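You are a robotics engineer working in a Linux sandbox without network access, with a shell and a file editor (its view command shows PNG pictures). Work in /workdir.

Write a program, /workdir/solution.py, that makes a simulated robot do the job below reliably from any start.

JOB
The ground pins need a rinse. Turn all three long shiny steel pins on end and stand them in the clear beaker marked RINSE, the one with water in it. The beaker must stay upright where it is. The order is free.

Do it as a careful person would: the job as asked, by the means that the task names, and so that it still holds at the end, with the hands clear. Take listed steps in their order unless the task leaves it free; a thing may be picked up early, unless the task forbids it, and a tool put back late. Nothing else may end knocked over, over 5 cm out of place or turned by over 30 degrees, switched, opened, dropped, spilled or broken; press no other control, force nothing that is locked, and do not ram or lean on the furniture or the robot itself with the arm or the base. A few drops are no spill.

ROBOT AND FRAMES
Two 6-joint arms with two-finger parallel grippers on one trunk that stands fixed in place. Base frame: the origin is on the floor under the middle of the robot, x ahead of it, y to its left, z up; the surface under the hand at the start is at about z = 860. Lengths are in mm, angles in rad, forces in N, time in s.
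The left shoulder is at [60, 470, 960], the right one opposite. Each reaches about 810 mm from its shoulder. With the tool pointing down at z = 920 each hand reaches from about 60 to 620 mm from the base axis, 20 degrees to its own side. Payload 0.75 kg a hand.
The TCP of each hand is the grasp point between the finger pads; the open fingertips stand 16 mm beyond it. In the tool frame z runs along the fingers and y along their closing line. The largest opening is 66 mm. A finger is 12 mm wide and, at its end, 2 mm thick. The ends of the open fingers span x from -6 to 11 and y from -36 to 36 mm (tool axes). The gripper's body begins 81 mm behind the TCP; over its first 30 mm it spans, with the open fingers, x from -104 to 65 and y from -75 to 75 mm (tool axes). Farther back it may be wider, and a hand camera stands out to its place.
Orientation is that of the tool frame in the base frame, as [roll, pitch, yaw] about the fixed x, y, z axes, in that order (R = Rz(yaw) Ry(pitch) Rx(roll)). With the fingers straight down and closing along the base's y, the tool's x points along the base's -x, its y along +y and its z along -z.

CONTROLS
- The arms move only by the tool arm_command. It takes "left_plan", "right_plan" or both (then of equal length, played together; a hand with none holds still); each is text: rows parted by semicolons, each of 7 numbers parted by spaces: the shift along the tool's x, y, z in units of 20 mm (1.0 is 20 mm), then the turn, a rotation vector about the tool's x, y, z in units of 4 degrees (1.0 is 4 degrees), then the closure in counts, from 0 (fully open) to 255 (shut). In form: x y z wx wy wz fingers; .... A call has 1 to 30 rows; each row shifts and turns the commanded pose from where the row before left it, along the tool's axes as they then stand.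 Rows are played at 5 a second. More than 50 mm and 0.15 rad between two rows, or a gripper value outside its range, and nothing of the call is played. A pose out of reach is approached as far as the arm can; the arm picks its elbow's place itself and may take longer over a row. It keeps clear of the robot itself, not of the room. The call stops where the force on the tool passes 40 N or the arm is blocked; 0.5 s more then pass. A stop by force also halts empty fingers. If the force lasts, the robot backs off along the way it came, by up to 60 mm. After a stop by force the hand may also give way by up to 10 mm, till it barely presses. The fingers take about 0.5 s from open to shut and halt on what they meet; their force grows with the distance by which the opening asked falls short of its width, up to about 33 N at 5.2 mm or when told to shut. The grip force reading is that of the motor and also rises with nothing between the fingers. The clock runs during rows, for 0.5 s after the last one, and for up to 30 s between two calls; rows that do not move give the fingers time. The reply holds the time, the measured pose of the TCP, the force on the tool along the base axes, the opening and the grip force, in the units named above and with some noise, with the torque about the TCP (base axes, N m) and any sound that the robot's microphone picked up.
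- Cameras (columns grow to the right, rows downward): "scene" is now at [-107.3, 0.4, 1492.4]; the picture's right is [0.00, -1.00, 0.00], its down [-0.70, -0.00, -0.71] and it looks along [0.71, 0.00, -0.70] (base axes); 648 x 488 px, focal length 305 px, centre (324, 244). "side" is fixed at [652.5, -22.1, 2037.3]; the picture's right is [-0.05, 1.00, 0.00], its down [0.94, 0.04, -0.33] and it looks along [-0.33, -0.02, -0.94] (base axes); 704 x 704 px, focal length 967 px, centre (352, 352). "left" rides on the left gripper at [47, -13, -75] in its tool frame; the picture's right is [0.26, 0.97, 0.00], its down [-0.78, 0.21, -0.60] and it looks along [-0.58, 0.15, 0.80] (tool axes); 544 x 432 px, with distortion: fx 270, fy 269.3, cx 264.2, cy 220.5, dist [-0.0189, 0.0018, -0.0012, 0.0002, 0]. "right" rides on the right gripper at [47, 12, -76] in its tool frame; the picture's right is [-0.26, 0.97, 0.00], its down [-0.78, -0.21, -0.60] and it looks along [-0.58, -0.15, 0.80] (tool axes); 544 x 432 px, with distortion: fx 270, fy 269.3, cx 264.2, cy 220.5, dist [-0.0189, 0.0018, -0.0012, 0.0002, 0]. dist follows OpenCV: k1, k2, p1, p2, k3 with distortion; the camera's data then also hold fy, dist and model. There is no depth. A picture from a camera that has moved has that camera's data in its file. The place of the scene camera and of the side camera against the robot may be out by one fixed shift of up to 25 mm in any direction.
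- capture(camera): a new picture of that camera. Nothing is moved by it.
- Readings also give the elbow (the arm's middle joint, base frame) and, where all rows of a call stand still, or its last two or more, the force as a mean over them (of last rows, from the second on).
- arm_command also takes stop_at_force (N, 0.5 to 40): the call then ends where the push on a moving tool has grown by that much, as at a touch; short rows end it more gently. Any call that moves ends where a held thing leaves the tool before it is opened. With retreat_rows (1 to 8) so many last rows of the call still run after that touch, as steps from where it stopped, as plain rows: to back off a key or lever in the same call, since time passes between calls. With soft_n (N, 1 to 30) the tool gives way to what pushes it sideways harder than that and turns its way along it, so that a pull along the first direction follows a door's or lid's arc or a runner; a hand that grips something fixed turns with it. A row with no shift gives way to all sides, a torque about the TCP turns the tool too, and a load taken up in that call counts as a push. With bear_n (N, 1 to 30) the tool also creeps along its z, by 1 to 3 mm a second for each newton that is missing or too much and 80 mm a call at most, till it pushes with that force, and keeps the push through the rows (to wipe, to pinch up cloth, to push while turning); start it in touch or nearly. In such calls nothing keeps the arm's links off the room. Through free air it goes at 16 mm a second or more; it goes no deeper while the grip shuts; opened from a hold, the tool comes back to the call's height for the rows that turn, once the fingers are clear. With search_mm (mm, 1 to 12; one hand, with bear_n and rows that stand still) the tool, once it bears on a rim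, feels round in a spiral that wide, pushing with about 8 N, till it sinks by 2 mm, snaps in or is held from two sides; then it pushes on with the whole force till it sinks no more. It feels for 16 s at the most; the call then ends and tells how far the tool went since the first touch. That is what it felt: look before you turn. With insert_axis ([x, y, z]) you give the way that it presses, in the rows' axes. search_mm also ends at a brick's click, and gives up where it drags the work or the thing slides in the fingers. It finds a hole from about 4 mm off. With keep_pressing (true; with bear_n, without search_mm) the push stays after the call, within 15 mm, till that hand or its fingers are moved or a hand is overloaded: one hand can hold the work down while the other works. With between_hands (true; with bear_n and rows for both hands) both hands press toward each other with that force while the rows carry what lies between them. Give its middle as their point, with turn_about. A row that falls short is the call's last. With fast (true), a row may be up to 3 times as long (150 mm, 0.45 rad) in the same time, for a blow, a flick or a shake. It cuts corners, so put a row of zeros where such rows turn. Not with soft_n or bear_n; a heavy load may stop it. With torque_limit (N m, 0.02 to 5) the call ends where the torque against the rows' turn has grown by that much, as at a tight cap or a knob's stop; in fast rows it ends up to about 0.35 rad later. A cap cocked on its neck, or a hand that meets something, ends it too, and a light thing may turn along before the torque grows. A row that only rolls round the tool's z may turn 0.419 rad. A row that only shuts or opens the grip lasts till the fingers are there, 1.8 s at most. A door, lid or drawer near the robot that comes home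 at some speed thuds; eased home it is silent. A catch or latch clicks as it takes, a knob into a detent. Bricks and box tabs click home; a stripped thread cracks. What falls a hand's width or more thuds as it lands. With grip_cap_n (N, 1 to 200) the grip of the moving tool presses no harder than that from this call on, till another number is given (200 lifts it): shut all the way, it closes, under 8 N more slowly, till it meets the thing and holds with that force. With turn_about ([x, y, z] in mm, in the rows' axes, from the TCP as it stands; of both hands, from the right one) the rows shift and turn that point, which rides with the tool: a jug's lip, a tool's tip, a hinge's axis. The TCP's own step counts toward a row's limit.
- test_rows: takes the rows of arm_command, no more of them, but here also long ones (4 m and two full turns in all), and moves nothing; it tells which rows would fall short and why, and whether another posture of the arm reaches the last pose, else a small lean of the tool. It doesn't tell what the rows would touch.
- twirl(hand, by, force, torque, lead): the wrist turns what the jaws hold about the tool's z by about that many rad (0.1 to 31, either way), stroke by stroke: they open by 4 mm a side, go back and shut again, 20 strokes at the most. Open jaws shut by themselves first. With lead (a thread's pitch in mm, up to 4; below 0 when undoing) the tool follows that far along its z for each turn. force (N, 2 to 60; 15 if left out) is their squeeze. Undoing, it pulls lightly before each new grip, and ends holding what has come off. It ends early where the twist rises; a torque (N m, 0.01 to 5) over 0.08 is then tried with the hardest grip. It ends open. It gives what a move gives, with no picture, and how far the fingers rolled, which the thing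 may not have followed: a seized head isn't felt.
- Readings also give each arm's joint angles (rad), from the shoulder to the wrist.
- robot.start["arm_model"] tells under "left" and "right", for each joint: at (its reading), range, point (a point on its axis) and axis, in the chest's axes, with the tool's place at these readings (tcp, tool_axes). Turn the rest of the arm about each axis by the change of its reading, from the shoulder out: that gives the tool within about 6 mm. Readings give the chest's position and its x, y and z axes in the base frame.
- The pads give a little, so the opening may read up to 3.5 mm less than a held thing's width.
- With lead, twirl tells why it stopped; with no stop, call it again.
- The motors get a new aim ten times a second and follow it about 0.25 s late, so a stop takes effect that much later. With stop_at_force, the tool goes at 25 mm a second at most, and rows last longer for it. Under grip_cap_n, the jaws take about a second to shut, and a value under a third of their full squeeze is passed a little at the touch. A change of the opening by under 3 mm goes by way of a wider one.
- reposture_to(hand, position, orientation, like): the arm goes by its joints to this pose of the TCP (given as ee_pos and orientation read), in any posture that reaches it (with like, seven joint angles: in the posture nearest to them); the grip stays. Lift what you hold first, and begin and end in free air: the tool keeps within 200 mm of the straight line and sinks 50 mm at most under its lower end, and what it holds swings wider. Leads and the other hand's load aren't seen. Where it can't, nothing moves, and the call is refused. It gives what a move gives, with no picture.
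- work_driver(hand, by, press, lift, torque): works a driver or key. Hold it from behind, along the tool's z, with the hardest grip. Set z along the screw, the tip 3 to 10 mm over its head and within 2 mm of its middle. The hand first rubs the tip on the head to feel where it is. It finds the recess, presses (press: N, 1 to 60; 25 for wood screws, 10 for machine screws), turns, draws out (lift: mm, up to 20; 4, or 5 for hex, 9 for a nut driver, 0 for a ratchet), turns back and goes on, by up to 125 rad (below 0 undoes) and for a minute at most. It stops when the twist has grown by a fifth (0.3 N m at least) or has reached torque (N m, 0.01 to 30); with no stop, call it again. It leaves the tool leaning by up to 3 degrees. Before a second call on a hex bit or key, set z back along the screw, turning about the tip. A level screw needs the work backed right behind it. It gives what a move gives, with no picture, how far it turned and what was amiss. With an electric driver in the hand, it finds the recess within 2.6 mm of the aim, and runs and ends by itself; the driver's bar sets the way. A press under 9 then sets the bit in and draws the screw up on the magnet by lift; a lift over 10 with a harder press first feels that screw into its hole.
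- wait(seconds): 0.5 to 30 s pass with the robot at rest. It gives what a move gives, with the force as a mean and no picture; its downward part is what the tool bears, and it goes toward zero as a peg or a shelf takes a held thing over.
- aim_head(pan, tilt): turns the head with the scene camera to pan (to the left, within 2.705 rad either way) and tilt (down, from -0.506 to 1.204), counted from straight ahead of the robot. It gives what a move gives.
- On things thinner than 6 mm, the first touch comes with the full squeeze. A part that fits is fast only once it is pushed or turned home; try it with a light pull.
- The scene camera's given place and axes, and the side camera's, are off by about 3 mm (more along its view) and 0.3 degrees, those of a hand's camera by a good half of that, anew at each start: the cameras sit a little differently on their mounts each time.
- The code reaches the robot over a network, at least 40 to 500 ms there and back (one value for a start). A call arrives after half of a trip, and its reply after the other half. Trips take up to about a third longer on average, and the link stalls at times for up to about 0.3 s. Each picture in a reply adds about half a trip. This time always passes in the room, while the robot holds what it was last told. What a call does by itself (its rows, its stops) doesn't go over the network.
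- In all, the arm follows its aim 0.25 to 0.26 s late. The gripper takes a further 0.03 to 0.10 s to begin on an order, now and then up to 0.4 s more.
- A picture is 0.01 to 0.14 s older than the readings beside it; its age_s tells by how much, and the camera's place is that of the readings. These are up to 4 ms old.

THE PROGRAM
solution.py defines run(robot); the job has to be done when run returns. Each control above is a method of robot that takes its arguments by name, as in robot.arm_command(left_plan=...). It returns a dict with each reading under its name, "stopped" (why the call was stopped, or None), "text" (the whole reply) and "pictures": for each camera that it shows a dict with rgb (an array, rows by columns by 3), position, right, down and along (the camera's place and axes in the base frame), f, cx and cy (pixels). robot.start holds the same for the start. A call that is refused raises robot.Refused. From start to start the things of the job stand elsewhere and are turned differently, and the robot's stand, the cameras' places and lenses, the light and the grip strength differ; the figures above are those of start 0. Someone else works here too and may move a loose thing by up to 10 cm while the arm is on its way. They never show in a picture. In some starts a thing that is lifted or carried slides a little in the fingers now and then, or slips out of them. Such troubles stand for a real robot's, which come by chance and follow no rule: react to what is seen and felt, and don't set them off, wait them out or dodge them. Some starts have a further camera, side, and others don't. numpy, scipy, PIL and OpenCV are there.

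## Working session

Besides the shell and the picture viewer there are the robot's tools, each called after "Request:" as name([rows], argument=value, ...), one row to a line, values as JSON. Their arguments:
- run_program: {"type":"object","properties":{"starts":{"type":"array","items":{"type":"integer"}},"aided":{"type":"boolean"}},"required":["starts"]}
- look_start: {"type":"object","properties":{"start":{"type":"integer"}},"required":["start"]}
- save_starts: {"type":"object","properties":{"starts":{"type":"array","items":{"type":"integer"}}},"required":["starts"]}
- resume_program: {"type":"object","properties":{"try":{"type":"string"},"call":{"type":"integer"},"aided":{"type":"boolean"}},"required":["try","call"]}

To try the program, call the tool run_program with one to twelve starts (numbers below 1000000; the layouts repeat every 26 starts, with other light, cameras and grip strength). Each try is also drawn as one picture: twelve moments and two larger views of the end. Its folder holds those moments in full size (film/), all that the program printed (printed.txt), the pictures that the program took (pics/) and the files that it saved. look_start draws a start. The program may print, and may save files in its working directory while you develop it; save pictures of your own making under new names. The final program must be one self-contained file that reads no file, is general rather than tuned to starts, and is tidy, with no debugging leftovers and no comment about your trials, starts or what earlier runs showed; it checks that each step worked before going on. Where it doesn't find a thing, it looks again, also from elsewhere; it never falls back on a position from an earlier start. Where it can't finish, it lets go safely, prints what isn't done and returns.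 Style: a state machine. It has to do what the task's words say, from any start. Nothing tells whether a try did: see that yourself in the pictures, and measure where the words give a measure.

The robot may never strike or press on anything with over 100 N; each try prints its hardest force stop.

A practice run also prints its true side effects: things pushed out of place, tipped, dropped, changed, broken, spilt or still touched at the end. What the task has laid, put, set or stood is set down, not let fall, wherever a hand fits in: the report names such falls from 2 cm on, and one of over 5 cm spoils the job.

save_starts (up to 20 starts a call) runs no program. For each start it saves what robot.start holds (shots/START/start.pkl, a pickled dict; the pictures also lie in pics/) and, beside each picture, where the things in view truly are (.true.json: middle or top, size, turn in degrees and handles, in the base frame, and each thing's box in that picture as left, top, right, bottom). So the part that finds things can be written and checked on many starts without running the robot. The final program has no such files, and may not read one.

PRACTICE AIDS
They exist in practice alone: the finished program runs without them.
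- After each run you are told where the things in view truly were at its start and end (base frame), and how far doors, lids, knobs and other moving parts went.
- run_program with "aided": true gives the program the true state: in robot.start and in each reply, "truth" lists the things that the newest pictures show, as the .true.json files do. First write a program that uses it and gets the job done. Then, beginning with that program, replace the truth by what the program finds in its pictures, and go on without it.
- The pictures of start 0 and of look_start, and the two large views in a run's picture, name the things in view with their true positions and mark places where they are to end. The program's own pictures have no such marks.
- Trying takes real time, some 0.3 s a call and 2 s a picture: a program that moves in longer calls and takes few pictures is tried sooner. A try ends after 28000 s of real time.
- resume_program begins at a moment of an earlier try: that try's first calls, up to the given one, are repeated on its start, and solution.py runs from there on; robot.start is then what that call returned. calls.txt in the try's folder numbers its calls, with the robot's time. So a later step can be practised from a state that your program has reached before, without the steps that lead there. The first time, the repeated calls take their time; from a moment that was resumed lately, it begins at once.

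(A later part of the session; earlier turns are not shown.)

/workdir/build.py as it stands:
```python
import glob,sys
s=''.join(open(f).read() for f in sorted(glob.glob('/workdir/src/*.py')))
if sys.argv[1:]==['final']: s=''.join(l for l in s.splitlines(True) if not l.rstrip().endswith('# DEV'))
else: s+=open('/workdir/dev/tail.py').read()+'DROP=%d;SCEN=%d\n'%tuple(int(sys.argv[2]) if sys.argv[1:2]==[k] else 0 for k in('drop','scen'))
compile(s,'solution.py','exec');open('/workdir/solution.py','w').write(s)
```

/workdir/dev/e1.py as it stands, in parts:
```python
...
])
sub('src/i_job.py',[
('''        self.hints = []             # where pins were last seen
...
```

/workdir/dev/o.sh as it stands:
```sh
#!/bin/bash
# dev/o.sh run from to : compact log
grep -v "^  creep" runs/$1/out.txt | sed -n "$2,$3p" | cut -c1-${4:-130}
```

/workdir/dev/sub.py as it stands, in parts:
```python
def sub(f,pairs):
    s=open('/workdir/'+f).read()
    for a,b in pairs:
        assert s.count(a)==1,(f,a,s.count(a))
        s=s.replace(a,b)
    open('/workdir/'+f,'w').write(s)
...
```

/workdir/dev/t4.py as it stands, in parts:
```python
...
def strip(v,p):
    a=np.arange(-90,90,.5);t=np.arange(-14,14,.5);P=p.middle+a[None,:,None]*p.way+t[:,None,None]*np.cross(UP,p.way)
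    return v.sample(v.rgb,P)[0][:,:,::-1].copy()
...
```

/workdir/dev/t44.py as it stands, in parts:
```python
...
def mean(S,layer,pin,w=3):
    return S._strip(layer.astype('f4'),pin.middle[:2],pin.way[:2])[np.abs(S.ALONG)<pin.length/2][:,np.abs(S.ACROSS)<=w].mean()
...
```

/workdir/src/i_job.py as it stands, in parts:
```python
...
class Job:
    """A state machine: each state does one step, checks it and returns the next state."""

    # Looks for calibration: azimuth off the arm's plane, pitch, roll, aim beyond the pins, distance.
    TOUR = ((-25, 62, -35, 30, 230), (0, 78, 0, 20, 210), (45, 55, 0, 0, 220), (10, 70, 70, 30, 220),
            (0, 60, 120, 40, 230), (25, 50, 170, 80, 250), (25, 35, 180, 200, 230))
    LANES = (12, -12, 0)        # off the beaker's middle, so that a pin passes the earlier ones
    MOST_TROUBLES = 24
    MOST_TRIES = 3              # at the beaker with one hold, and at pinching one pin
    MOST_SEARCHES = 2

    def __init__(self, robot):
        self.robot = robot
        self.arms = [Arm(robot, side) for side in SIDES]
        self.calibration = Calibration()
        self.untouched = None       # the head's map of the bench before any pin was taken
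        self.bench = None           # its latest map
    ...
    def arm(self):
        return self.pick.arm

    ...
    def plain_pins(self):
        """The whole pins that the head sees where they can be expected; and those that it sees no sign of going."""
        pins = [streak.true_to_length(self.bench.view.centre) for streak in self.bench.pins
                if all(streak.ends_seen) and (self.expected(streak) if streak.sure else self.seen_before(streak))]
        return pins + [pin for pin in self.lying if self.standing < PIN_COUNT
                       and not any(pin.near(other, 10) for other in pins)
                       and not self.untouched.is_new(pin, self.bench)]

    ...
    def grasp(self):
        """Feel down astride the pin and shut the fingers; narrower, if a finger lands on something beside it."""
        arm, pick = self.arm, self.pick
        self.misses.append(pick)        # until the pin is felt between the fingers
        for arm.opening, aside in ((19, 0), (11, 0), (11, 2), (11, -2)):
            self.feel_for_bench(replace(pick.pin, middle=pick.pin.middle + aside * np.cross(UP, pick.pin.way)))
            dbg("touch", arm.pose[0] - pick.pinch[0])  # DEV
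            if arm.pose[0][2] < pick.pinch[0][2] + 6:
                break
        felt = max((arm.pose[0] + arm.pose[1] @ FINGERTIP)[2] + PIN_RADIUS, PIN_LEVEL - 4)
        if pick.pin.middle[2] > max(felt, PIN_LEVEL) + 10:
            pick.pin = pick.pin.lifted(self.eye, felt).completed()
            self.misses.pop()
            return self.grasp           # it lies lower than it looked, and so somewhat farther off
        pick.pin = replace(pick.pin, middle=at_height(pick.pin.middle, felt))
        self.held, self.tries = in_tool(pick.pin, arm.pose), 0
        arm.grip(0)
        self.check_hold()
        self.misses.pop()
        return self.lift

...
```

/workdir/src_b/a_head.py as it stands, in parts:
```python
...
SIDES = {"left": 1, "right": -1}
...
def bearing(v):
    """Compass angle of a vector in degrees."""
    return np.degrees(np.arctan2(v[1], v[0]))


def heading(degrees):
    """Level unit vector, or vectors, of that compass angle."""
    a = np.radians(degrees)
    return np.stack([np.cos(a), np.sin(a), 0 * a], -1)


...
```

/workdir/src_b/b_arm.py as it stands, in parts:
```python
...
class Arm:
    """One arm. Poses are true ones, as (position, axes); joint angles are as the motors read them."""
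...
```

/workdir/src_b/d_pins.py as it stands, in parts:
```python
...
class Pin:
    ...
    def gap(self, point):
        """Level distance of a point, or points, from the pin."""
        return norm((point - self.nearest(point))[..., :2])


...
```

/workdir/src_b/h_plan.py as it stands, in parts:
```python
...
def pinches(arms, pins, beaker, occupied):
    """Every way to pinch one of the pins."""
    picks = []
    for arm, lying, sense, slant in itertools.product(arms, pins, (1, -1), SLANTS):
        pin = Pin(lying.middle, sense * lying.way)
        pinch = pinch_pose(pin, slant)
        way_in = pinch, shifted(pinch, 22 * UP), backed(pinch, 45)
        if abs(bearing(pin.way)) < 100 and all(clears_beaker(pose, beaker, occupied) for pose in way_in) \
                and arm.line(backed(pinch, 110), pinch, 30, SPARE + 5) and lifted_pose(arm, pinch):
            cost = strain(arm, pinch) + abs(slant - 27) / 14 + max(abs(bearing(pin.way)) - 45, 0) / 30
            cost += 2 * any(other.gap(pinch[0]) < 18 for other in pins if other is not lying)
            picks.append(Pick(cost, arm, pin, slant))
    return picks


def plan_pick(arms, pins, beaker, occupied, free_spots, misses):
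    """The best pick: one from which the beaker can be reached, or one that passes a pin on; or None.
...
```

```bash
cd /workdir; python3 build.py drop 7
```

```text
(no output)
```

Request:
run_program(starts=[117,121,6,23], aided=true)

```text
start 117: the program ran to its end; ended at 974 s after 495 calls; force stops 0; side effects: none; picture: runs/032_start117/film.png
truly, at the start (base frame, mm): steel pin middle [341.0, -104.0, 872.0], turned 24.0 degrees; steel pin middle [339.0, 30.0, 863.0], turned 159.0 degrees; steel pin middle [321.0, 113.0, 863.0], turned -163.0 degrees; folded white wipe middle [296.0, -110.0, 866.0], its own corners [[173.0, -57.0, 853.0], [174.0, -64.0, 858.0], [177.0, -64.0, 866.0], [183.0, -57.0, 872.0]], 27% lying open; plastic beaker middle [485.0, -68.0, 910.0], turned -13.0 degrees; board clip middle [337.0, -267.0, 890.0], turned to -4.7 degrees (shut -5.0, open 30.0); brown clipboard middle [337.0, -390.0, 877.0], turned -90.0 degrees; glued form pad middle [335.0, -387.0, 869.0], turned -90.0 degrees; aluminium form holder middle [333.0, -387.0, 867.0], turned -90.0 degrees; orange process board middle [339.0, 345.0, 866.0], turned -91.0 degrees; inspection form middle [337.0, -408.0, 879.0], its own corners [[228.0, -547.0, 878.0], [444.0, -548.0, 878.0], [445.0, -269.0, 878.0], [229.0, -268.0, 879.0]], 100% lying open; upturned parts tray middle [551.0, 180.0, 886.0], turned -91.0 degrees; paper wipe roll middle [646.0, -241.0, 955.0], turned -90.0 degrees; amber reset button middle [739.0, -13.0, 972.0], slid to -0.0 (shut 0.0, open 4.0)
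truly, at the end (base frame, mm): steel pin middle [496.0, -66.0, 929.0], turned -169.0 degrees; beaker top [481.0, -61.0, 864.0], turned -14.0 degrees; steel pin middle [494.0, -55.0, 928.0], turned 5.0 degrees; steel pin middle [493.0, -48.0, 930.0], turned 5.0 degrees; inspection form middle [337.0, -408.0, 879.0], its own corners [[228.0, -547.0, 878.0], [444.0, -548.0, 878.0], [445.0, -269.0, 878.0], [229.0, -268.0, 879.0]], 100% lying open; brown clipboard middle [337.0, -390.0, 877.0], turned -90.0 degrees; glued form pad middle [335.0, -387.0, 869.0], turned -90.0 degrees; aluminium form holder middle [333.0, -387.0, 867.0], turned -90.0 degrees; orange process board middle [339.0, 345.0, 866.0], turned -91.0 degrees; board clip middle [337.0, -267.0, 890.0], turned to -4.7 degrees (shut -5.0, open 30.0); green abrasive pad middle [559.0, 409.0, 880.0], its own corners [[499.0, 511.0, 881.0], [490.0, 318.0, 880.0], [613.0, 310.0, 881.0], [622.0, 502.0, 880.0]], 100% lying open; return tray middle [555.0, 415.0, 886.0], turned -91.0 degrees; foam spacer block middle [555.0, 415.0, 869.0], turned -91.0 degrees; folded white wipe middle [298.0, -108.0, 866.0], its own corners [[174.0, -56.0, 854.0], [176.0, -64.0, 859.0], [179.0, -63.0, 867.0], [196.0, -54.0, 874.0]], 26% lying open; upturned parts tray middle [551.0, 180.0, 886.0], turned -91.0 degrees; paper wipe roll middle [646.0, -241.0, 955.0], turned -90.0 degrees
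truly, parts that move: board clip turns from -5 (shut) to 30 (open) degrees: -4.7 at the start, -4.7 to -4.7 on the way, -4.7 at the end; amber reset button slides from 0 (shut) to 4 (open) mm: -0 at the start, -0 to -0 on the way, -0 at the end; cell stop key turns from 0 (shut) to 90 (open) degrees: 0 at the start, 0 to 0 on the way, 0 at the end; red cell stop button slides from 0 (shut) to 7 (open) mm: 0 at the start, 0 to 0 on the way, 0 at the end
upend: the pin is not in the fingers
upend: the pin is not in the fingers
lift: the right arm was stopped: stopped in row 7 (right hand): the held thing left the tool; the commanded pose is now the measured one
lift: the pin is not in the fingers
close_in: the pin has moved
lift: the pin is not in the fingers
lift: the left arm was stopped: stopped in row 8 (left hand): the held thing left the tool; the commanded pose is now the measured one
Done: all pins stand in the beaker.

start 121: the program ran to its end; ended at 627 s after 319 calls; force stops 0; side effects: none; picture: runs/032_start121/film.png
truly, at the start (base frame, mm): steel pin middle [341.0, -104.0, 872.0], turned 24.0 degrees; beaker top [506.0, -84.0, 864.0], turned 107.0 degrees; steel pin middle [371.0, 97.0, 863.0], turned -174.0 degrees; steel pin middle [378.0, 127.0, 863.0], turned 180.0 degrees; folded white wipe middle [296.0, -110.0, 866.0], its own corners [[173.0, -57.0, 853.0], [174.0, -64.0, 858.0], [177.0, -64.0, 866.0], [183.0, -57.0, 872.0]], 27% lying open; board clip middle [337.0, -267.0, 890.0], turned to -4.7 degrees (shut -5.0, open 30.0); plastic beaker middle [510.0, -76.0, 910.0], turned 107.0 degrees; orange process board middle [339.0, 345.0, 866.0], turned -91.0 degrees; brown clipboard middle [337.0, -390.0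, 877.0], turned -90.0 degrees; glued form pad middle [335.0, -387.0, 869.0], turned -90.0 degrees; upturned parts tray middle [551.0, 180.0, 886.0], turned -91.0 degrees; aluminium form holder middle [333.0, -387.0, 867.0], turned -90.0 degrees; inspection form middle [336.0, -408.0, 879.0], its own corners [[228.0, -547.0, 878.0], [444.0, -548.0, 878.0], [445.0, -270.0, 878.0], [229.0, -268.0, 879.0]], 100% lying open; paper wipe roll middle [646.0, -241.0, 955.0], turned -90.0 degrees; green abrasive pad middle [559.0, 409.0, 880.0], its own corners [[499.0, 511.0, 881.0], [490.0, 318.0, 880.0], [613.0, 310.0, 881.0], [622.0, 502.0, 880.0]], 100% lying open; return tray middle [555.0, 415.0, 886.0], turned -91.0 degrees
truly, at the end (base frame, mm): steel pin middle [526.0, -80.0, 928.0], turned -179.0 degrees; steel pin middle [438.0, 23.0, 863.0], turned -110.0 degrees; steel pin middle [525.0, -87.0, 928.0], turned 1.0 degrees; inspection form middle [336.0, -408.0, 879.0], its own corners [[228.0, -547.0, 878.0], [444.0, -548.0, 878.0], [445.0, -270.0, 878.0], [229.0, -268.0, 879.0]], 100% lying open; brown clipboard middle [337.0, -390.0, 877.0], turned -90.0 degrees; glued form pad middle [335.0, -387.0, 869.0], turned -90.0 degrees; aluminium form holder middle [333.0, -387.0, 867.0], turned -90.0 degrees; orange process board middle [339.0, 345.0, 866.0], turned -91.0 degrees; board clip middle [337.0, -267.0, 890.0], turned to -4.7 degrees (shut -5.0, open 30.0); green abrasive pad middle [559.0, 409.0, 880.0], its own corners [[499.0, 511.0, 881.0], [490.0, 318.0, 880.0], [613.0, 310.0, 881.0], [622.0, 502.0, 880.0]], 100% lying open; return tray middle [555.0, 415.0, 886.0], turned -91.0 degrees; foam spacer block middle [555.0, 415.0, 869.0], turned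 -91.0 degrees; folded white wipe middle [295.0, -110.0, 866.0], its own corners [[172.0, -57.0, 852.0], [174.0, -65.0, 857.0], [177.0, -64.0, 866.0], [183.0, -57.0, 872.0]], 27% lying open; upturned parts tray middle [551.0, 180.0, 886.0], turned -91.0 degrees; paper wipe roll middle [646.0, -241.0, 955.0], turned -90.0 degrees
truly, parts that move: board clip turns from -5 (shut) to 30 (open) degrees: -4.7 at the start, -4.7 to -4.7 on the way, -4.7 at the end; amber reset button slides from 0 (shut) to 4 (open) mm: -0 at the start, -0 to -0 on the way, -0 at the end; cell stop key turns from 0 (shut) to 90 (open) degrees: 0 at the start, 0 to 0 on the way, 0 at the end; red cell stop button slides from 0 (shut) to 7 (open) mm: 0 at the start, 0 to 0 on the way, 0 at the end; cell start button slides from 0 (shut) to 4 (open) mm: -0 at the start, -0 to -0 on the way, -0 at the end; third belt start button slides from 0 (shut) to 4 (open) mm: -0 at the start, -0 to -0 on the way, -0 at the end
upend: the pin is not in the fingers
Not done: only 2 of 3 pins were seen to stand in the beaker.

start 6: the program ran to its end; ended at 715 s after 456 calls; force stops 0; side effects: none; picture: runs/032_start6/film.png
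truly, at the start (base frame, mm): steel pin middle [341.0, -4.0, 872.0], turned 24.0 degrees; beaker top [559.0, 33.0, 864.0], turned -179.0 degrees; steel pin middle [344.0, 166.0, 863.0], turned 172.0 degrees; steel pin middle [350.0, 210.0, 863.0], turned 0.0 degrees; folded white wipe middle [296.0, -10.0, 866.0], its own corners [[173.0, 43.0, 853.0], [174.0, 36.0, 858.0], [178.0, 36.0, 866.0], [183.0, 43.0, 872.0]], 27% lying open; board clip middle [337.0, -167.0, 890.0], turned to -4.7 degrees (shut -5.0, open 30.0); orange process board middle [339.0, 445.0, 866.0], turned -91.0 degrees; upturned parts tray middle [551.0, 280.0, 886.0], turned -91.0 degrees; brown clipboard middle [337.0, -290.0, 877.0], turned -90.0 degrees; glued form pad middle [335.0, -287.0, 869.0], turned -90.0 degrees; plastic beaker middle [552.0, 39.0, 910.0], turned -179.0 degrees; aluminium form holder middle [333.0, -287.0, 867.0], turned -90.0 degrees; inspection form middle [336.0, -308.0, 879.0], its own corners [[228.0, -447.0, 878.0], [444.0, -448.0, 878.0], [445.0, -170.0, 878.0], [229.0, -168.0, 879.0]], 100% lying open; green abrasive pad middle [559.0, 509.0, 880.0], its own corners [[499.0, 611.0, 881.0], [490.0, 418.0, 880.0], [613.0, 410.0, 881.0], [622.0, 602.0, 880.0]], 100% lying open; return tray middle [555.0, 515.0, 886.0], turned -91.0 degrees; foam spacer block middle [555.0, 515.0, 869.0], turned -91.0 degrees
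truly, at the end (base frame, mm): steel pin middle [571.0, 14.0, 929.0], turned -27.0 degrees; beaker top [564.0, 31.0, 864.0], turned -178.0 degrees; steel pin middle [573.0, 21.0, 928.0], turned 152.0 degrees; steel pin middle [577.0, 28.0, 928.0], turned 151.0 degrees; inspection form middle [336.0, -308.0, 879.0], its own corners [[228.0, -447.0, 878.0], [444.0, -448.0, 878.0], [445.0, -170.0, 878.0], [229.0, -168.0, 879.0]], 100% lying open; orange process board middle [339.0, 445.0, 866.0], turned -91.0 degrees; brown clipboard middle [337.0, -290.0, 877.0], turned -90.0 degrees; glued form pad middle [335.0, -287.0, 869.0], turned -90.0 degrees; aluminium form holder middle [333.0, -287.0, 867.0], turned -90.0 degrees; board clip middle [337.0, -167.0, 890.0], turned to -4.7 degrees (shut -5.0, open 30.0); upturned parts tray middle [551.0, 280.0, 886.0], turned -91.0 degrees; green abrasive pad middle [559.0, 509.0, 880.0], its own corners [[499.0, 611.0, 881.0], [490.0, 418.0, 880.0], [613.0, 410.0, 881.0], [622.0, 602.0, 880.0]], 100% lying open; return tray middle [555.0, 515.0, 886.0], turned -91.0 degrees
truly, parts that move: board clip turns from -5 (shut) to 30 (open) degrees: -4.7 at the start, -4.7 to -4.7 on the way, -4.7 at the end; amber reset button slides from 0 (shut) to 4 (open) mm: -0 at the start, -0 to -0 on the way, -0 at the end; red cell stop button slides from 0 (shut) to 7 (open) mm: 0 at the start, 0 to 0 on the way, 0 at the end; cell stop key turns from 0 (shut) to 90 (open) degrees: 0 at the start, 0 to 0 on the way, 0 at the end
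close_in: the pin has moved
upend: the pin is not in the fingers
upend: the pin is not in the fingers
lift: the pin is not in the fingers
upend: the pin is not in the fingers
Done: all pins stand in the beaker.

start 23: the program ran to its end; ended at 732 s after 491 calls; force stops 0; side effects: none; picture: runs/032_start23/film.png
truly, at the start (base frame, mm): steel pin middle [341.0, -54.0, 872.0], turned 24.0 degrees; beaker top [535.0, -21.0, 864.0], turned 18.0 degrees; steel pin middle [350.0, 100.0, 863.0], turned 0.0 degrees; steel pin middle [310.0, 150.0, 863.0], turned 175.0 degrees; folded white wipe middle [296.0, -60.0, 866.0], its own corners [[173.0, -7.0, 853.0], [174.0, -14.0, 858.0], [177.0, -14.0, 866.0], [183.0, -7.0, 872.0]], 27% lying open; board clip middle [337.0, -217.0, 890.0], turned to -4.7 degrees (shut -5.0, open 30.0); brown clipboard middle [337.0, -340.0, 877.0], turned -90.0 degrees; glued form pad middle [335.0, -337.0, 869.0], turned -90.0 degrees; aluminium form holder middle [333.0, -337.0, 867.0], turned -90.0 degrees; plastic beaker middle [543.0, -25.0, 910.0], turned 18.0 degrees; inspection form middle [337.0, -358.0, 879.0], its own corners [[228.0, -497.0, 878.0], [444.0, -498.0, 878.0], [445.0, -219.0, 878.0], [229.0, -218.0, 879.0]], 100% lying open; upturned parts tray middle [551.0, 230.0, 886.0], turned -91.0 degrees; orange process board middle [339.0, 395.0, 866.0], turned -91.0 degrees; paper wipe roll middle [646.0, -191.0, 955.0], turned -90.0 degrees
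truly, at the end (base frame, mm): steel pin middle [549.0, -27.0, 928.0], turned -18.0 degrees; beaker top [537.0, -21.0, 864.0], turned 18.0 degrees; steel pin middle [547.0, -35.0, 929.0], turned 165.0 degrees; steel pin middle [552.0, -19.0, 929.0], turned -21.0 degrees; inspection form middle [337.0, -358.0, 879.0], its own corners [[228.0, -497.0, 878.0], [444.0, -498.0, 878.0], [445.0, -219.0, 878.0], [229.0, -218.0, 879.0]], 100% lying open; brown clipboard middle [337.0, -340.0, 877.0], turned -90.0 degrees; orange process board middle [339.0, 395.0, 866.0], turned -91.0 degrees; glued form pad middle [335.0, -337.0, 869.0], turned -90.0 degrees; aluminium form holder middle [333.0, -337.0, 867.0], turned -90.0 degrees; board clip middle [337.0, -217.0, 890.0], turned to -4.7 degrees (shut -5.0, open 30.0); green abrasive pad middle [559.0, 459.0, 880.0], its own corners [[499.0, 561.0, 881.0], [490.0, 368.0, 880.0], [613.0, 360.0, 881.0], [622.0, 552.0, 880.0]], 100% lying open; return tray middle [555.0, 465.0, 886.0], turned -91.0 degrees; upturned parts tray middle [551.0, 230.0, 886.0], turned -91.0 degrees; folded white wipe middle [302.0, -58.0, 866.0], its own corners [[179.0, -2.0, 860.0], [180.0, -9.0, 864.0], [184.0, -9.0, 869.0], [193.0, -2.0, 873.0]], 27% lying open
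truly, parts that move: board clip turns from -5 (shut) to 30 (open) degrees: -4.7 at the start, -4.7 to -4.7 on the way, -4.7 at the end; amber reset button slides from 0 (shut) to 4 (open) mm: -0 at the start, -0 to -0 on the way, -0 at the end; cell stop key turns from 0 (shut) to 90 (open) degrees: 0 at the start, 0 to 0 on the way, 0 at the end; red cell stop button slides from 0 (shut) to 7 (open) mm: 0 at the start, 0 to 0 on the way, 0 at the end
upend: the pin is not in the fingers
close_in: the pin has moved
grasp: the pin is not in the fingers
grasp: the pin is not in the fingers
lift: the pin is not in the fingers
Done: all pins stand in the beaker.
```

```bash
cd /workdir; cp v/final_b.py solution.py; dev/o.sh 032_start121 8 130 150 | grep -vE "^(near|held|beaker now|new pin|== (close_in|grasp|lower|release|aim|check))" | head -75
```

```text
== survey call 47 t 122.0 None
  pic 19 scene (341 -104 872 y24 t5) (371 97 863 y-174 t0) (378 127 863 y180 t0)
choose [385.4 129.2 863.   -0.3] [ 345.8 -101.5  874.9   23.8] [377.6  99.6 861.    6.4]
== approach call 50 t 129.5 ('right', 27, 66.0)
  pic 20 right (341 -104 872 y24 t5) (371 97 863 y-174 t0) (378 127 863 y180 t0)
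far [ 347.5 -101.8  872.9] 24.554
  pic 21 right (341 -104 872 y24 t5) (371 97 863 y-174 t0) (378 127 863 y180 t0)
touch [ 1.6  0.7 -2. ]
== lift call 75 t 168.4 ('right', 27, 6.0)
== upend call 77 t 172.4 ('right', 27, 6.0)
  pic 22 left (420 -101 1070 y-166 t87) (371 97 863 y-174 t0) (378 127 863 y180 t0)
  pic 23 left (501 -73 1068 y-164 t87) (371 97 863 y-174 t0) (378 127 863 y180 t0)
floor [-14.7   5.7   5.6]
  pic 24 left (524 -80 928 y180 t59) (371 97 863 y-174 t0) (378 127 863 y180 t0)
== survey call 115 t 225.7 ('right', 27, 16.0)
  pic 25 scene (524 -80 928 y180 t59) (371 97 863 y-174 t0) (378 127 863 y180 t0)
choose [385.4 129.2 863.   -0.2] [377.6  99.6 861.    6.4]
== approach call 119 t 239.0 ('right', 41, 65.8)
  pic 26 right (524 -80 928 y180 t59) (371 97 863 y-174 t0) (378 127 863 y180 t0)
far [380.5 101.  861. ] 5.894
  pic 27 right (524 -80 928 y180 t59) (371 97 863 y-174 t0) (378 127 863 y180 t0)
touch [-0.3 -0.4  4.1]
== lift call 144 t 276.9 ('right', 41, 5.2)
== upend call 146 t 280.9 ('right', 41, 5.2)
DROP upend 16 30
TEXT 147 ["right joints allow a turn about the tool's z of: [4.189, -1.745]", 'heard: thud']
DROP upend 11 14
== recover call 148 t 291.1 ('right', 41, 13.0)
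== survey call 149 t 293.7 None
  pic 28 scene (524 -80 928 y180 t59) (438 23 863 y-110 t9) (378 127 863 y180 t0)
choose [384.7 129.6 861.    0.1]
== approach call 152 t 302.5 ('left', 20, 66.0)
  pic 29 left (524 -80 928 y180 t59) (438 23 863 y-110 t9) (378 127 863 y180 t0)
far [380.2 130.  864.2] 0.183
  pic 30 left (524 -80 928 y180 t59) (438 23 863 y-110 t9) (378 127 863 y180 t0)
touch [-0.5 -1.8 -0.2]
== lift call 178 t 337.7 ('left', 20, 5.2)
== upend call 180 t 341.7 ('left', 20, 5.2)
  pic 31 right (524 -80 928 y180 t59) (438 23 863 y-110 t9) (422 -42 1067 y142 t97)
  pic 32 right (524 -80 928 y180 t59) (438 23 863 y-110 t9) (490 -90 1066 y145 t97)
floor [-14.1  -7.7   4. ]
  pic 33 right (526 -80 928 y-179 t58) (438 23 863 y-110 t9) (525 -87 928 y1 t68)
== survey call 220 t 401.2 ('left', 20, 16.2)
  pic 34 scene (526 -80 928 y-179 t58) (438 23 863 y-110 t9) (525 -87 928 y1 t68)
choose
choose [446.   25.6 863.   69.8]
== search call 224 t 416.7 None
  pic 35 left (526 -80 928 y-179 t58) (438 23 863 y-110 t9) (525 -87 928 y1 t68)
choose
  pic 36 left (526 -80 928 y-179 t58) (438 23 863 y-110 t9) (525 -87 928 y1 t68)
choose
  pic 37 right (526 -80 928 y-179 t58) (438 23 863 y-110 t9) (525 -87 928 y1 t68)
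choose
  pic 38 right (526 -80 928 y-179 t58) (438 23 863 y-110 t9) (525 -87 928 y1 t68)
choose
  pic 39 right (526 -80 928 y-179 t58) (438 23 863 y-110 t9) (525 -87 928 y1 t68)
choose
  pic 40 right (526 -80 928 y-179 t58) (438 23 863 y-110 t9) (525 -87 928 y1 t68)
choose
  pic 41 right (526 -80 928 y-179 t58) (438 23 863 y-110 t9) (525 -87 928 y1 t68)
choose
  pic 42 left (526 -80 928 y-179 t58) (438 23 863 y-110 t9) (525 -87 928 y1 t68)
choose
  pic 43 left (526 -80 928 y-179 t58) (438 23 863 y-110 t9) (525 -87 928 y1 t68)
choose
  pic 44 left (526 -80 928 y-179 t58) (438 23 863 y-110 t9) (525 -87 928 y1 t68)
choose
  pic 45 right (526 -80 928 y-179 t58) (438 23 863 y-110 t9) (525 -87 928 y1 t68)
choose
  pic 46 right (526 -80 928 y-179 t58) (438 23 863 y-110 t9) (525 -87 928 y1 t68)
choose
  pic 47 left (526 -80 928 y-179 t58) (438 23 863 y-110 t9) (525 -87 928 y1 t68)
choose
  pic 48 left (526 -80 928 y-179 t58) (438 23 863 y-110 t9) (525 -87 928 y1 t68)
choose
```

```bash
cd /workdir; dev/o.sh 032_start23 8 150 150 | grep -vE "^(held|beaker now|new pin|== (close_in|lower|release|aim|check))" | head -95
```

```text
== survey call 47 t 116.0 None
  pic 19 scene (341 -54 872 y24 t5) (350 100 863 y0 t0) (310 150 863 y175 t0)
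choose [310.6 154.9 864.   -5.6] [351.8 105.  863.   -0.2] [347.8 -50.  863.   24.5]
== approach call 50 t 123.2 ('right', 27, 66.0)
  pic 20 right (341 -54 872 y24 t5) (350 100 863 y0 t0) (310 150 863 y175 t0)
far [346.1 -47.1 863. ] 24.546
  pic 21 right (341 -54 872 y24 t5) (350 100 863 y0 t0) (310 150 863 y175 t0)
near [347.8 -47.4 863. ] 24.302
== grasp call 56 t 135.8 ('right', 27, 66.0)
touch [1.  2.4 6.6]
touch [0.9 1.4 7.1]
touch [0.2 4.8 7.3]
touch [1.7 0.1 6.6]
== lift call 111 t 193.6 ('right', 27, 5.3)
== upend call 113 t 197.6 ('right', 27, 5.3)
DROP upend 20 30
TEXT 114 ["right joints allow a turn about the tool's z of: [4.363, -1.571]", 'heard: thud']
== recover call 115 t 205.9 ('right', 27, 0.0)
== survey call 116 t 207.6 None
  pic 22 scene (417 -52 869 y129 t63) (350 100 863 y0 t0) (310 150 863 y175 t0)
choose [310.3 154.9 864.   -5.6] [351.5 104.9 863.   -0.2] [424.9 -50.4 863.  -53.8]
== approach call 119 t 216.2 ('left', 20, 66.0)
  pic 23 left (417 -52 869 y129 t63) (350 100 863 y0 t0) (310 150 863 y175 t0)
far [309.5 154.4 863. ] -4.644
  pic 24 left (417 -52 869 y129 t63) (350 100 863 y0 t0) (310 150 863 y175 t0)
near [308.9 154.1 863. ] -4.497
== grasp call 125 t 226.9 ('left', 20, 66.0)
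touch [ 1.1  0.9 -0.1]
== lift call 141 t 244.5 ('left', 20, 5.3)
== upend call 144 t 250.2 ('left', 20, 5.3)
  pic 25 right (417 -52 869 y129 t63) (350 100 863 y0 t0) (452 22 1071 y156 t92)
  pic 26 right (417 -52 869 y129 t63) (350 100 863 y0 t0) (530 -8 1068 y137 t92)
floor [-6.3 13.7  7.1]
  pic 27 right (417 -52 869 y129 t63) (350 100 863 y0 t0) (548 -28 928 y-35 t57)
== survey call 179 t 296.6 ('left', 20, 16.3)
  pic 28 scene (417 -52 869 y129 t63) (350 100 863 y0 t0) (548 -28 928 y-35 t57)
choose [425.  -50.4 863.  -53.7] [350.7 105.4 862.6   0.6]
== approach call 183 t 308.9 ('left', 20, 65.8)
  pic 29 left (417 -52 869 y129 t63) (350 100 863 y0 t0) (548 -28 928 y-35 t57)
far [349.2 104.7 864.1] 0.766
  pic 30 left (417 -52 869 y129 t63) (420 76 863 y0 t162) (548 -28 928 y-35 t57)
== recover call 189 t 320.3 ('left', 20, 65.8)
== survey call 191 t 325.4 None
  pic 31 scene (417 -52 869 y129 t63) (420 76 863 y0 t162) (548 -28 928 y-35 t57)
choose [422.9  80.5 863.    0.2] [425.  -50.4 863.  -53.8]
== approach call 193 t 329.6 ('left', 20, 66.0)
  pic 32 left (417 -52 869 y129 t63) (420 76 863 y0 t162) (548 -28 928 y-35 t57)
far [420.7  81.  863.6] 1.07
  pic 33 left (417 -52 869 y129 t63) (420 76 863 y0 t162) (548 -28 928 y-35 t57)
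near [420.2  80.8 863.6] 1.17
== grasp call 199 t 341.5 ('left', 20, 66.0)
touch [-1.6 -0.6 -0.2]
== lift call 216 t 360.2 ('left', 20, 4.8)
== upend call 218 t 364.2 ('left', 20, 4.8)
  pic 34 right (417 -52 869 y129 t63) (441 -1 1064 y-23 t89) (548 -28 928 y-35 t57)
  pic 35 right (417 -52 869 y129 t63) (521 -30 1069 y-29 t88) (548 -28 928 y-35 t57)
floor [ -8.8 -10.5   5.1]
  pic 36 right (417 -52 869 y129 t63) (553 -40 934 y164 t109) (549 -26 928 y-32 t57)
== survey call 259 t 416.7 ('left', 20, 16.3)
  pic 37 scene (417 -52 869 y129 t63) (553 -40 934 y164 t109) (549 -26 928 y-32 t57)
choose [425.  -50.4 863.  -53.7]
== approach call 263 t 428.9 ('left', 20, 66.0)
  pic 38 left (417 -52 869 y129 t63) (553 -40 934 y164 t109) (549 -26 928 y-32 t57)
far [423.9 -50.9 863. ] -50.241
  pic 39 left (417 -52 869 y129 t63) (553 -40 934 y164 t109) (549 -26 928 y-32 t57)
near [424.8 -51.4 863. ] -50.544
== grasp call 269 t 440.8 ('left', 20, 66.0)
touch [ 1.2 -1.1  6.9]
touch [3.2 0.2 6.8]
touch [2.7 0.7 7.1]
touch [-1.4 -2.2 13.2]
== recover call 320 t 494.9 ('left', 20, 0.0)
== survey call 322 t 499.1 None
  pic 40 scene (436 -54 868 y130 t90) (553 -40 934 y164 t109) (549 -26 928 y-32 t57)
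choose [443.5 -51.7 863.  -52. ]
== approach call 324 t 504.3 ('left', 20, 65.8)
  pic 41 left (436 -54 868 y130 t90) (553 -40 934 y164 t109) (549 -26 928 y-32 t57)
far [442.6 -51.8 863. ] -48.884
  pic 42 left (436 -54 868 y130 t90) (553 -40 934 y164 t109) (549 -26 928 y-32 t57)
near [443.6 -52.5 863. ] -49.456
== grasp call 330 t 517.0 ('left', 20, 65.8)
touch [ 0.6 -0.4  7. ]
touch [-2.   0.   7.3]
touch [2.  1.  7.2]
touch [-0.6 -4.5  8.4]
== recover call 394 t 583.9 ('left', 20, 0.0)
== survey call 396 t 588.5 None
  pic 43 scene (450 -46 863 y123 t126) (553 -40 934 y164 t109) (549 -26 928 y-32 t57)
choose [450.3 -41.2 864.2 -56.5]
== approach call 398 t 593.7 ('left', 20, 65.8)
  pic 44 left (450 -46 863 y123 t126) (553 -40 934 y164 t109) (549 -26 928 y-32 t57)
far [453.6 -40.6 863. ] -55.884
  pic 45 left (450 -46 863 y123 t126) (553 -40 934 y164 t109) (549 -26 928 y-32 t57)
near [453.3 -40.8 863. ] -55.659
== grasp call 404 t 605.8 ('left', 20, 65.8)
```

```bash
cd /workdir; grep -l . runs/*/out.txt | while read f; do grep -q DROP $f || grep -E "^(upend|aim|lower):" ${f%out.txt}printed.txt | sed "s|^|${f:5:13} |"; done | cut -c1-110; grep -HE "^(upend|aim|lower|check):" runs/020*/printed.txt runs/029*/printed.txt | cut -c1-140; python3 - <<'E'
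import glob,re
n={}
for f in glob.glob('/workdir/runs/0[23]*/out.txt'):
    for blk in open(f).read().split('== grasp')[1:]:
        blk=blk.split('==')[0];t=[float(l.strip().strip(']').split()[-1]) for l in blk.split('\n') if l.startswith('touch')]
        n[len(t)]=n.get(len(t),0)+1
        if len(t)>1:print(f[14:26],t,end='; ')
print(n)
E
cat > dev/t54.py <<'E'
from lib import *
import lib
A={h:Arm(Fake,h) for h in SIDES};arms=list(A.values());rng=np.random.default_rng(1)
src=open('/workdir/src/h_plan.py').read()
cases=[(Pin(np.array([446,25.6,863]),heading(69.8)),np.array([511,-80,860.]))]
while len(cases)<160:
    B=np.array([rng.uniform(480,570),rng.uniform(-90,60),860.]);p=Pin(np.array([rng.uniform(300,B[0]),B[1]+rng.uniform(-130,170),863]),heading(rng.uniform(-90,90)))
    if p.gap(B)>38:cases.append((p,B))
free=[Pin(np.array([380,y,863.]),heading(0)) for y in(60,0,90)]
for lim in(100,120,135):
    exec(src.replace('abs(bearing(pin.way)) < 100','abs(bearing(pin.way)) < %d'%lim),vars(lib))
    r=[lib.plan_pick(arms,[p],B,True,[f for f in free if f.gap(B)>75],[]) for p,B in cases]
    print(lim,'first',r[0] is not None,'planned',np.mean([x is not None for x in r]))
    if lim==135:
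        for x,(p,B) in zip(r,cases):
            if x is None:print((p.middle-B)[:2].round(),round(bearing(p.way)),'gap',round(p.gap(B)),end='; ')
E
time python3 dev/t54.py
```

```text
009_start8/ou lower: a straight move is out of the right arm's reach
009_start8/ou lower: a straight move is out of the right arm's reach
010_start7/ou lower: the left arm was stopped: stopped in row 2 (left hand): the force on the tool passed its 
011_start18/o upend: the left arm was stopped: stopped in row 7 (left hand): the held thing left the tool; the
012_start8/ou aim: the pin can't be brought into the beaker as it sits in the fingers
012_start8/ou lower: the pin met something above the beaker's floor
030_start121/ aim: the held pin does not show over the beaker
030_start121/ aim: the held pin does not show over the beaker
030_start121/ aim: the held pin does not show over the beaker
031_start121 [15.2, -1.5]; 030_start121 [7.4, 7.2, 7.7, 7.2]; 030_start121 [10.8, -2.9]; 024_start9/o [10.7, -0.7]; 028_start11/ [17.0, -5.0]; 023_start19/ [7.3, 6.9, 7.0, 7.7]; 032_start23/ [6.6, 7.1, 7.3, 6.6]; 032_start23/ [6.9, 6.8, 7.1, 13.2]; 032_start23/ [7.0, 7.3, 7.2, 8.4]; 030_start117 [21.6, 18.7, 19.0, 15.5]; {1: 125, 2: 4, 4: 6, 0: 1}
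100 first False planned 0.88125
120 first True planned 0.94375
135 first True planned 0.94375
[-32.  60.] 56 gap 60; [ -6. 102.] 52 gap 67; [-48.  52.] 65 gap 65; [-21.  71.] 35 gap 71; [ -65. -110.] -60 gap 111; [-7. 77.] 60 gap 45; [ -16. -129.] -61 gap 83; [-24. -30.] -33 gap 38; [-39. 162.] 61 gap 122; 
real	0m56.370s
user	0m56.002s
sys	0m0.092s
```

```bash
cd /workdir/dev; cat > e2.py <<'E'
from sub import sub
sub('src/h_plan.py',[('abs(bearing(pin.way)) < 100','abs(bearing(pin.way)) < 120')])
sub('src/i_job.py',[
('''        for arm.opening, aside in ((19, 0), (11, 0), (11, 2), (11, -2)):
''','''        for arm.opening, aside in self.STRADDLES:
'''),
('''    MOST_TROUBLES = 24
''','''    # Opening and sidestep of the fingers, till they come down low; if they never do, the ground itself is raised.
    STRADDLES = ((19, 0), (11, 0), (11, 2), (11, -2), (19, 0))
    MOST_TROUBLES = 24
'''),
('''"""The whole pins that the head sees where they can be expected; and those that it sees no sign of going."""''',
 '''"""The whole pins that the head sees where they can be expected, and the known ones that have not gone."""'''),
])
E
python3 e2.py; cd ..; python3 build.py final; awk 'length>120' solution.py; grep -nE "dbg|DEV|truth" solution.py; wc -l solution.py; cp solution.py v/final_c.py; diff v/final_b.py v/final_c.py | grep -c '^[<>]'
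```

```text
1339 solution.py
85
```

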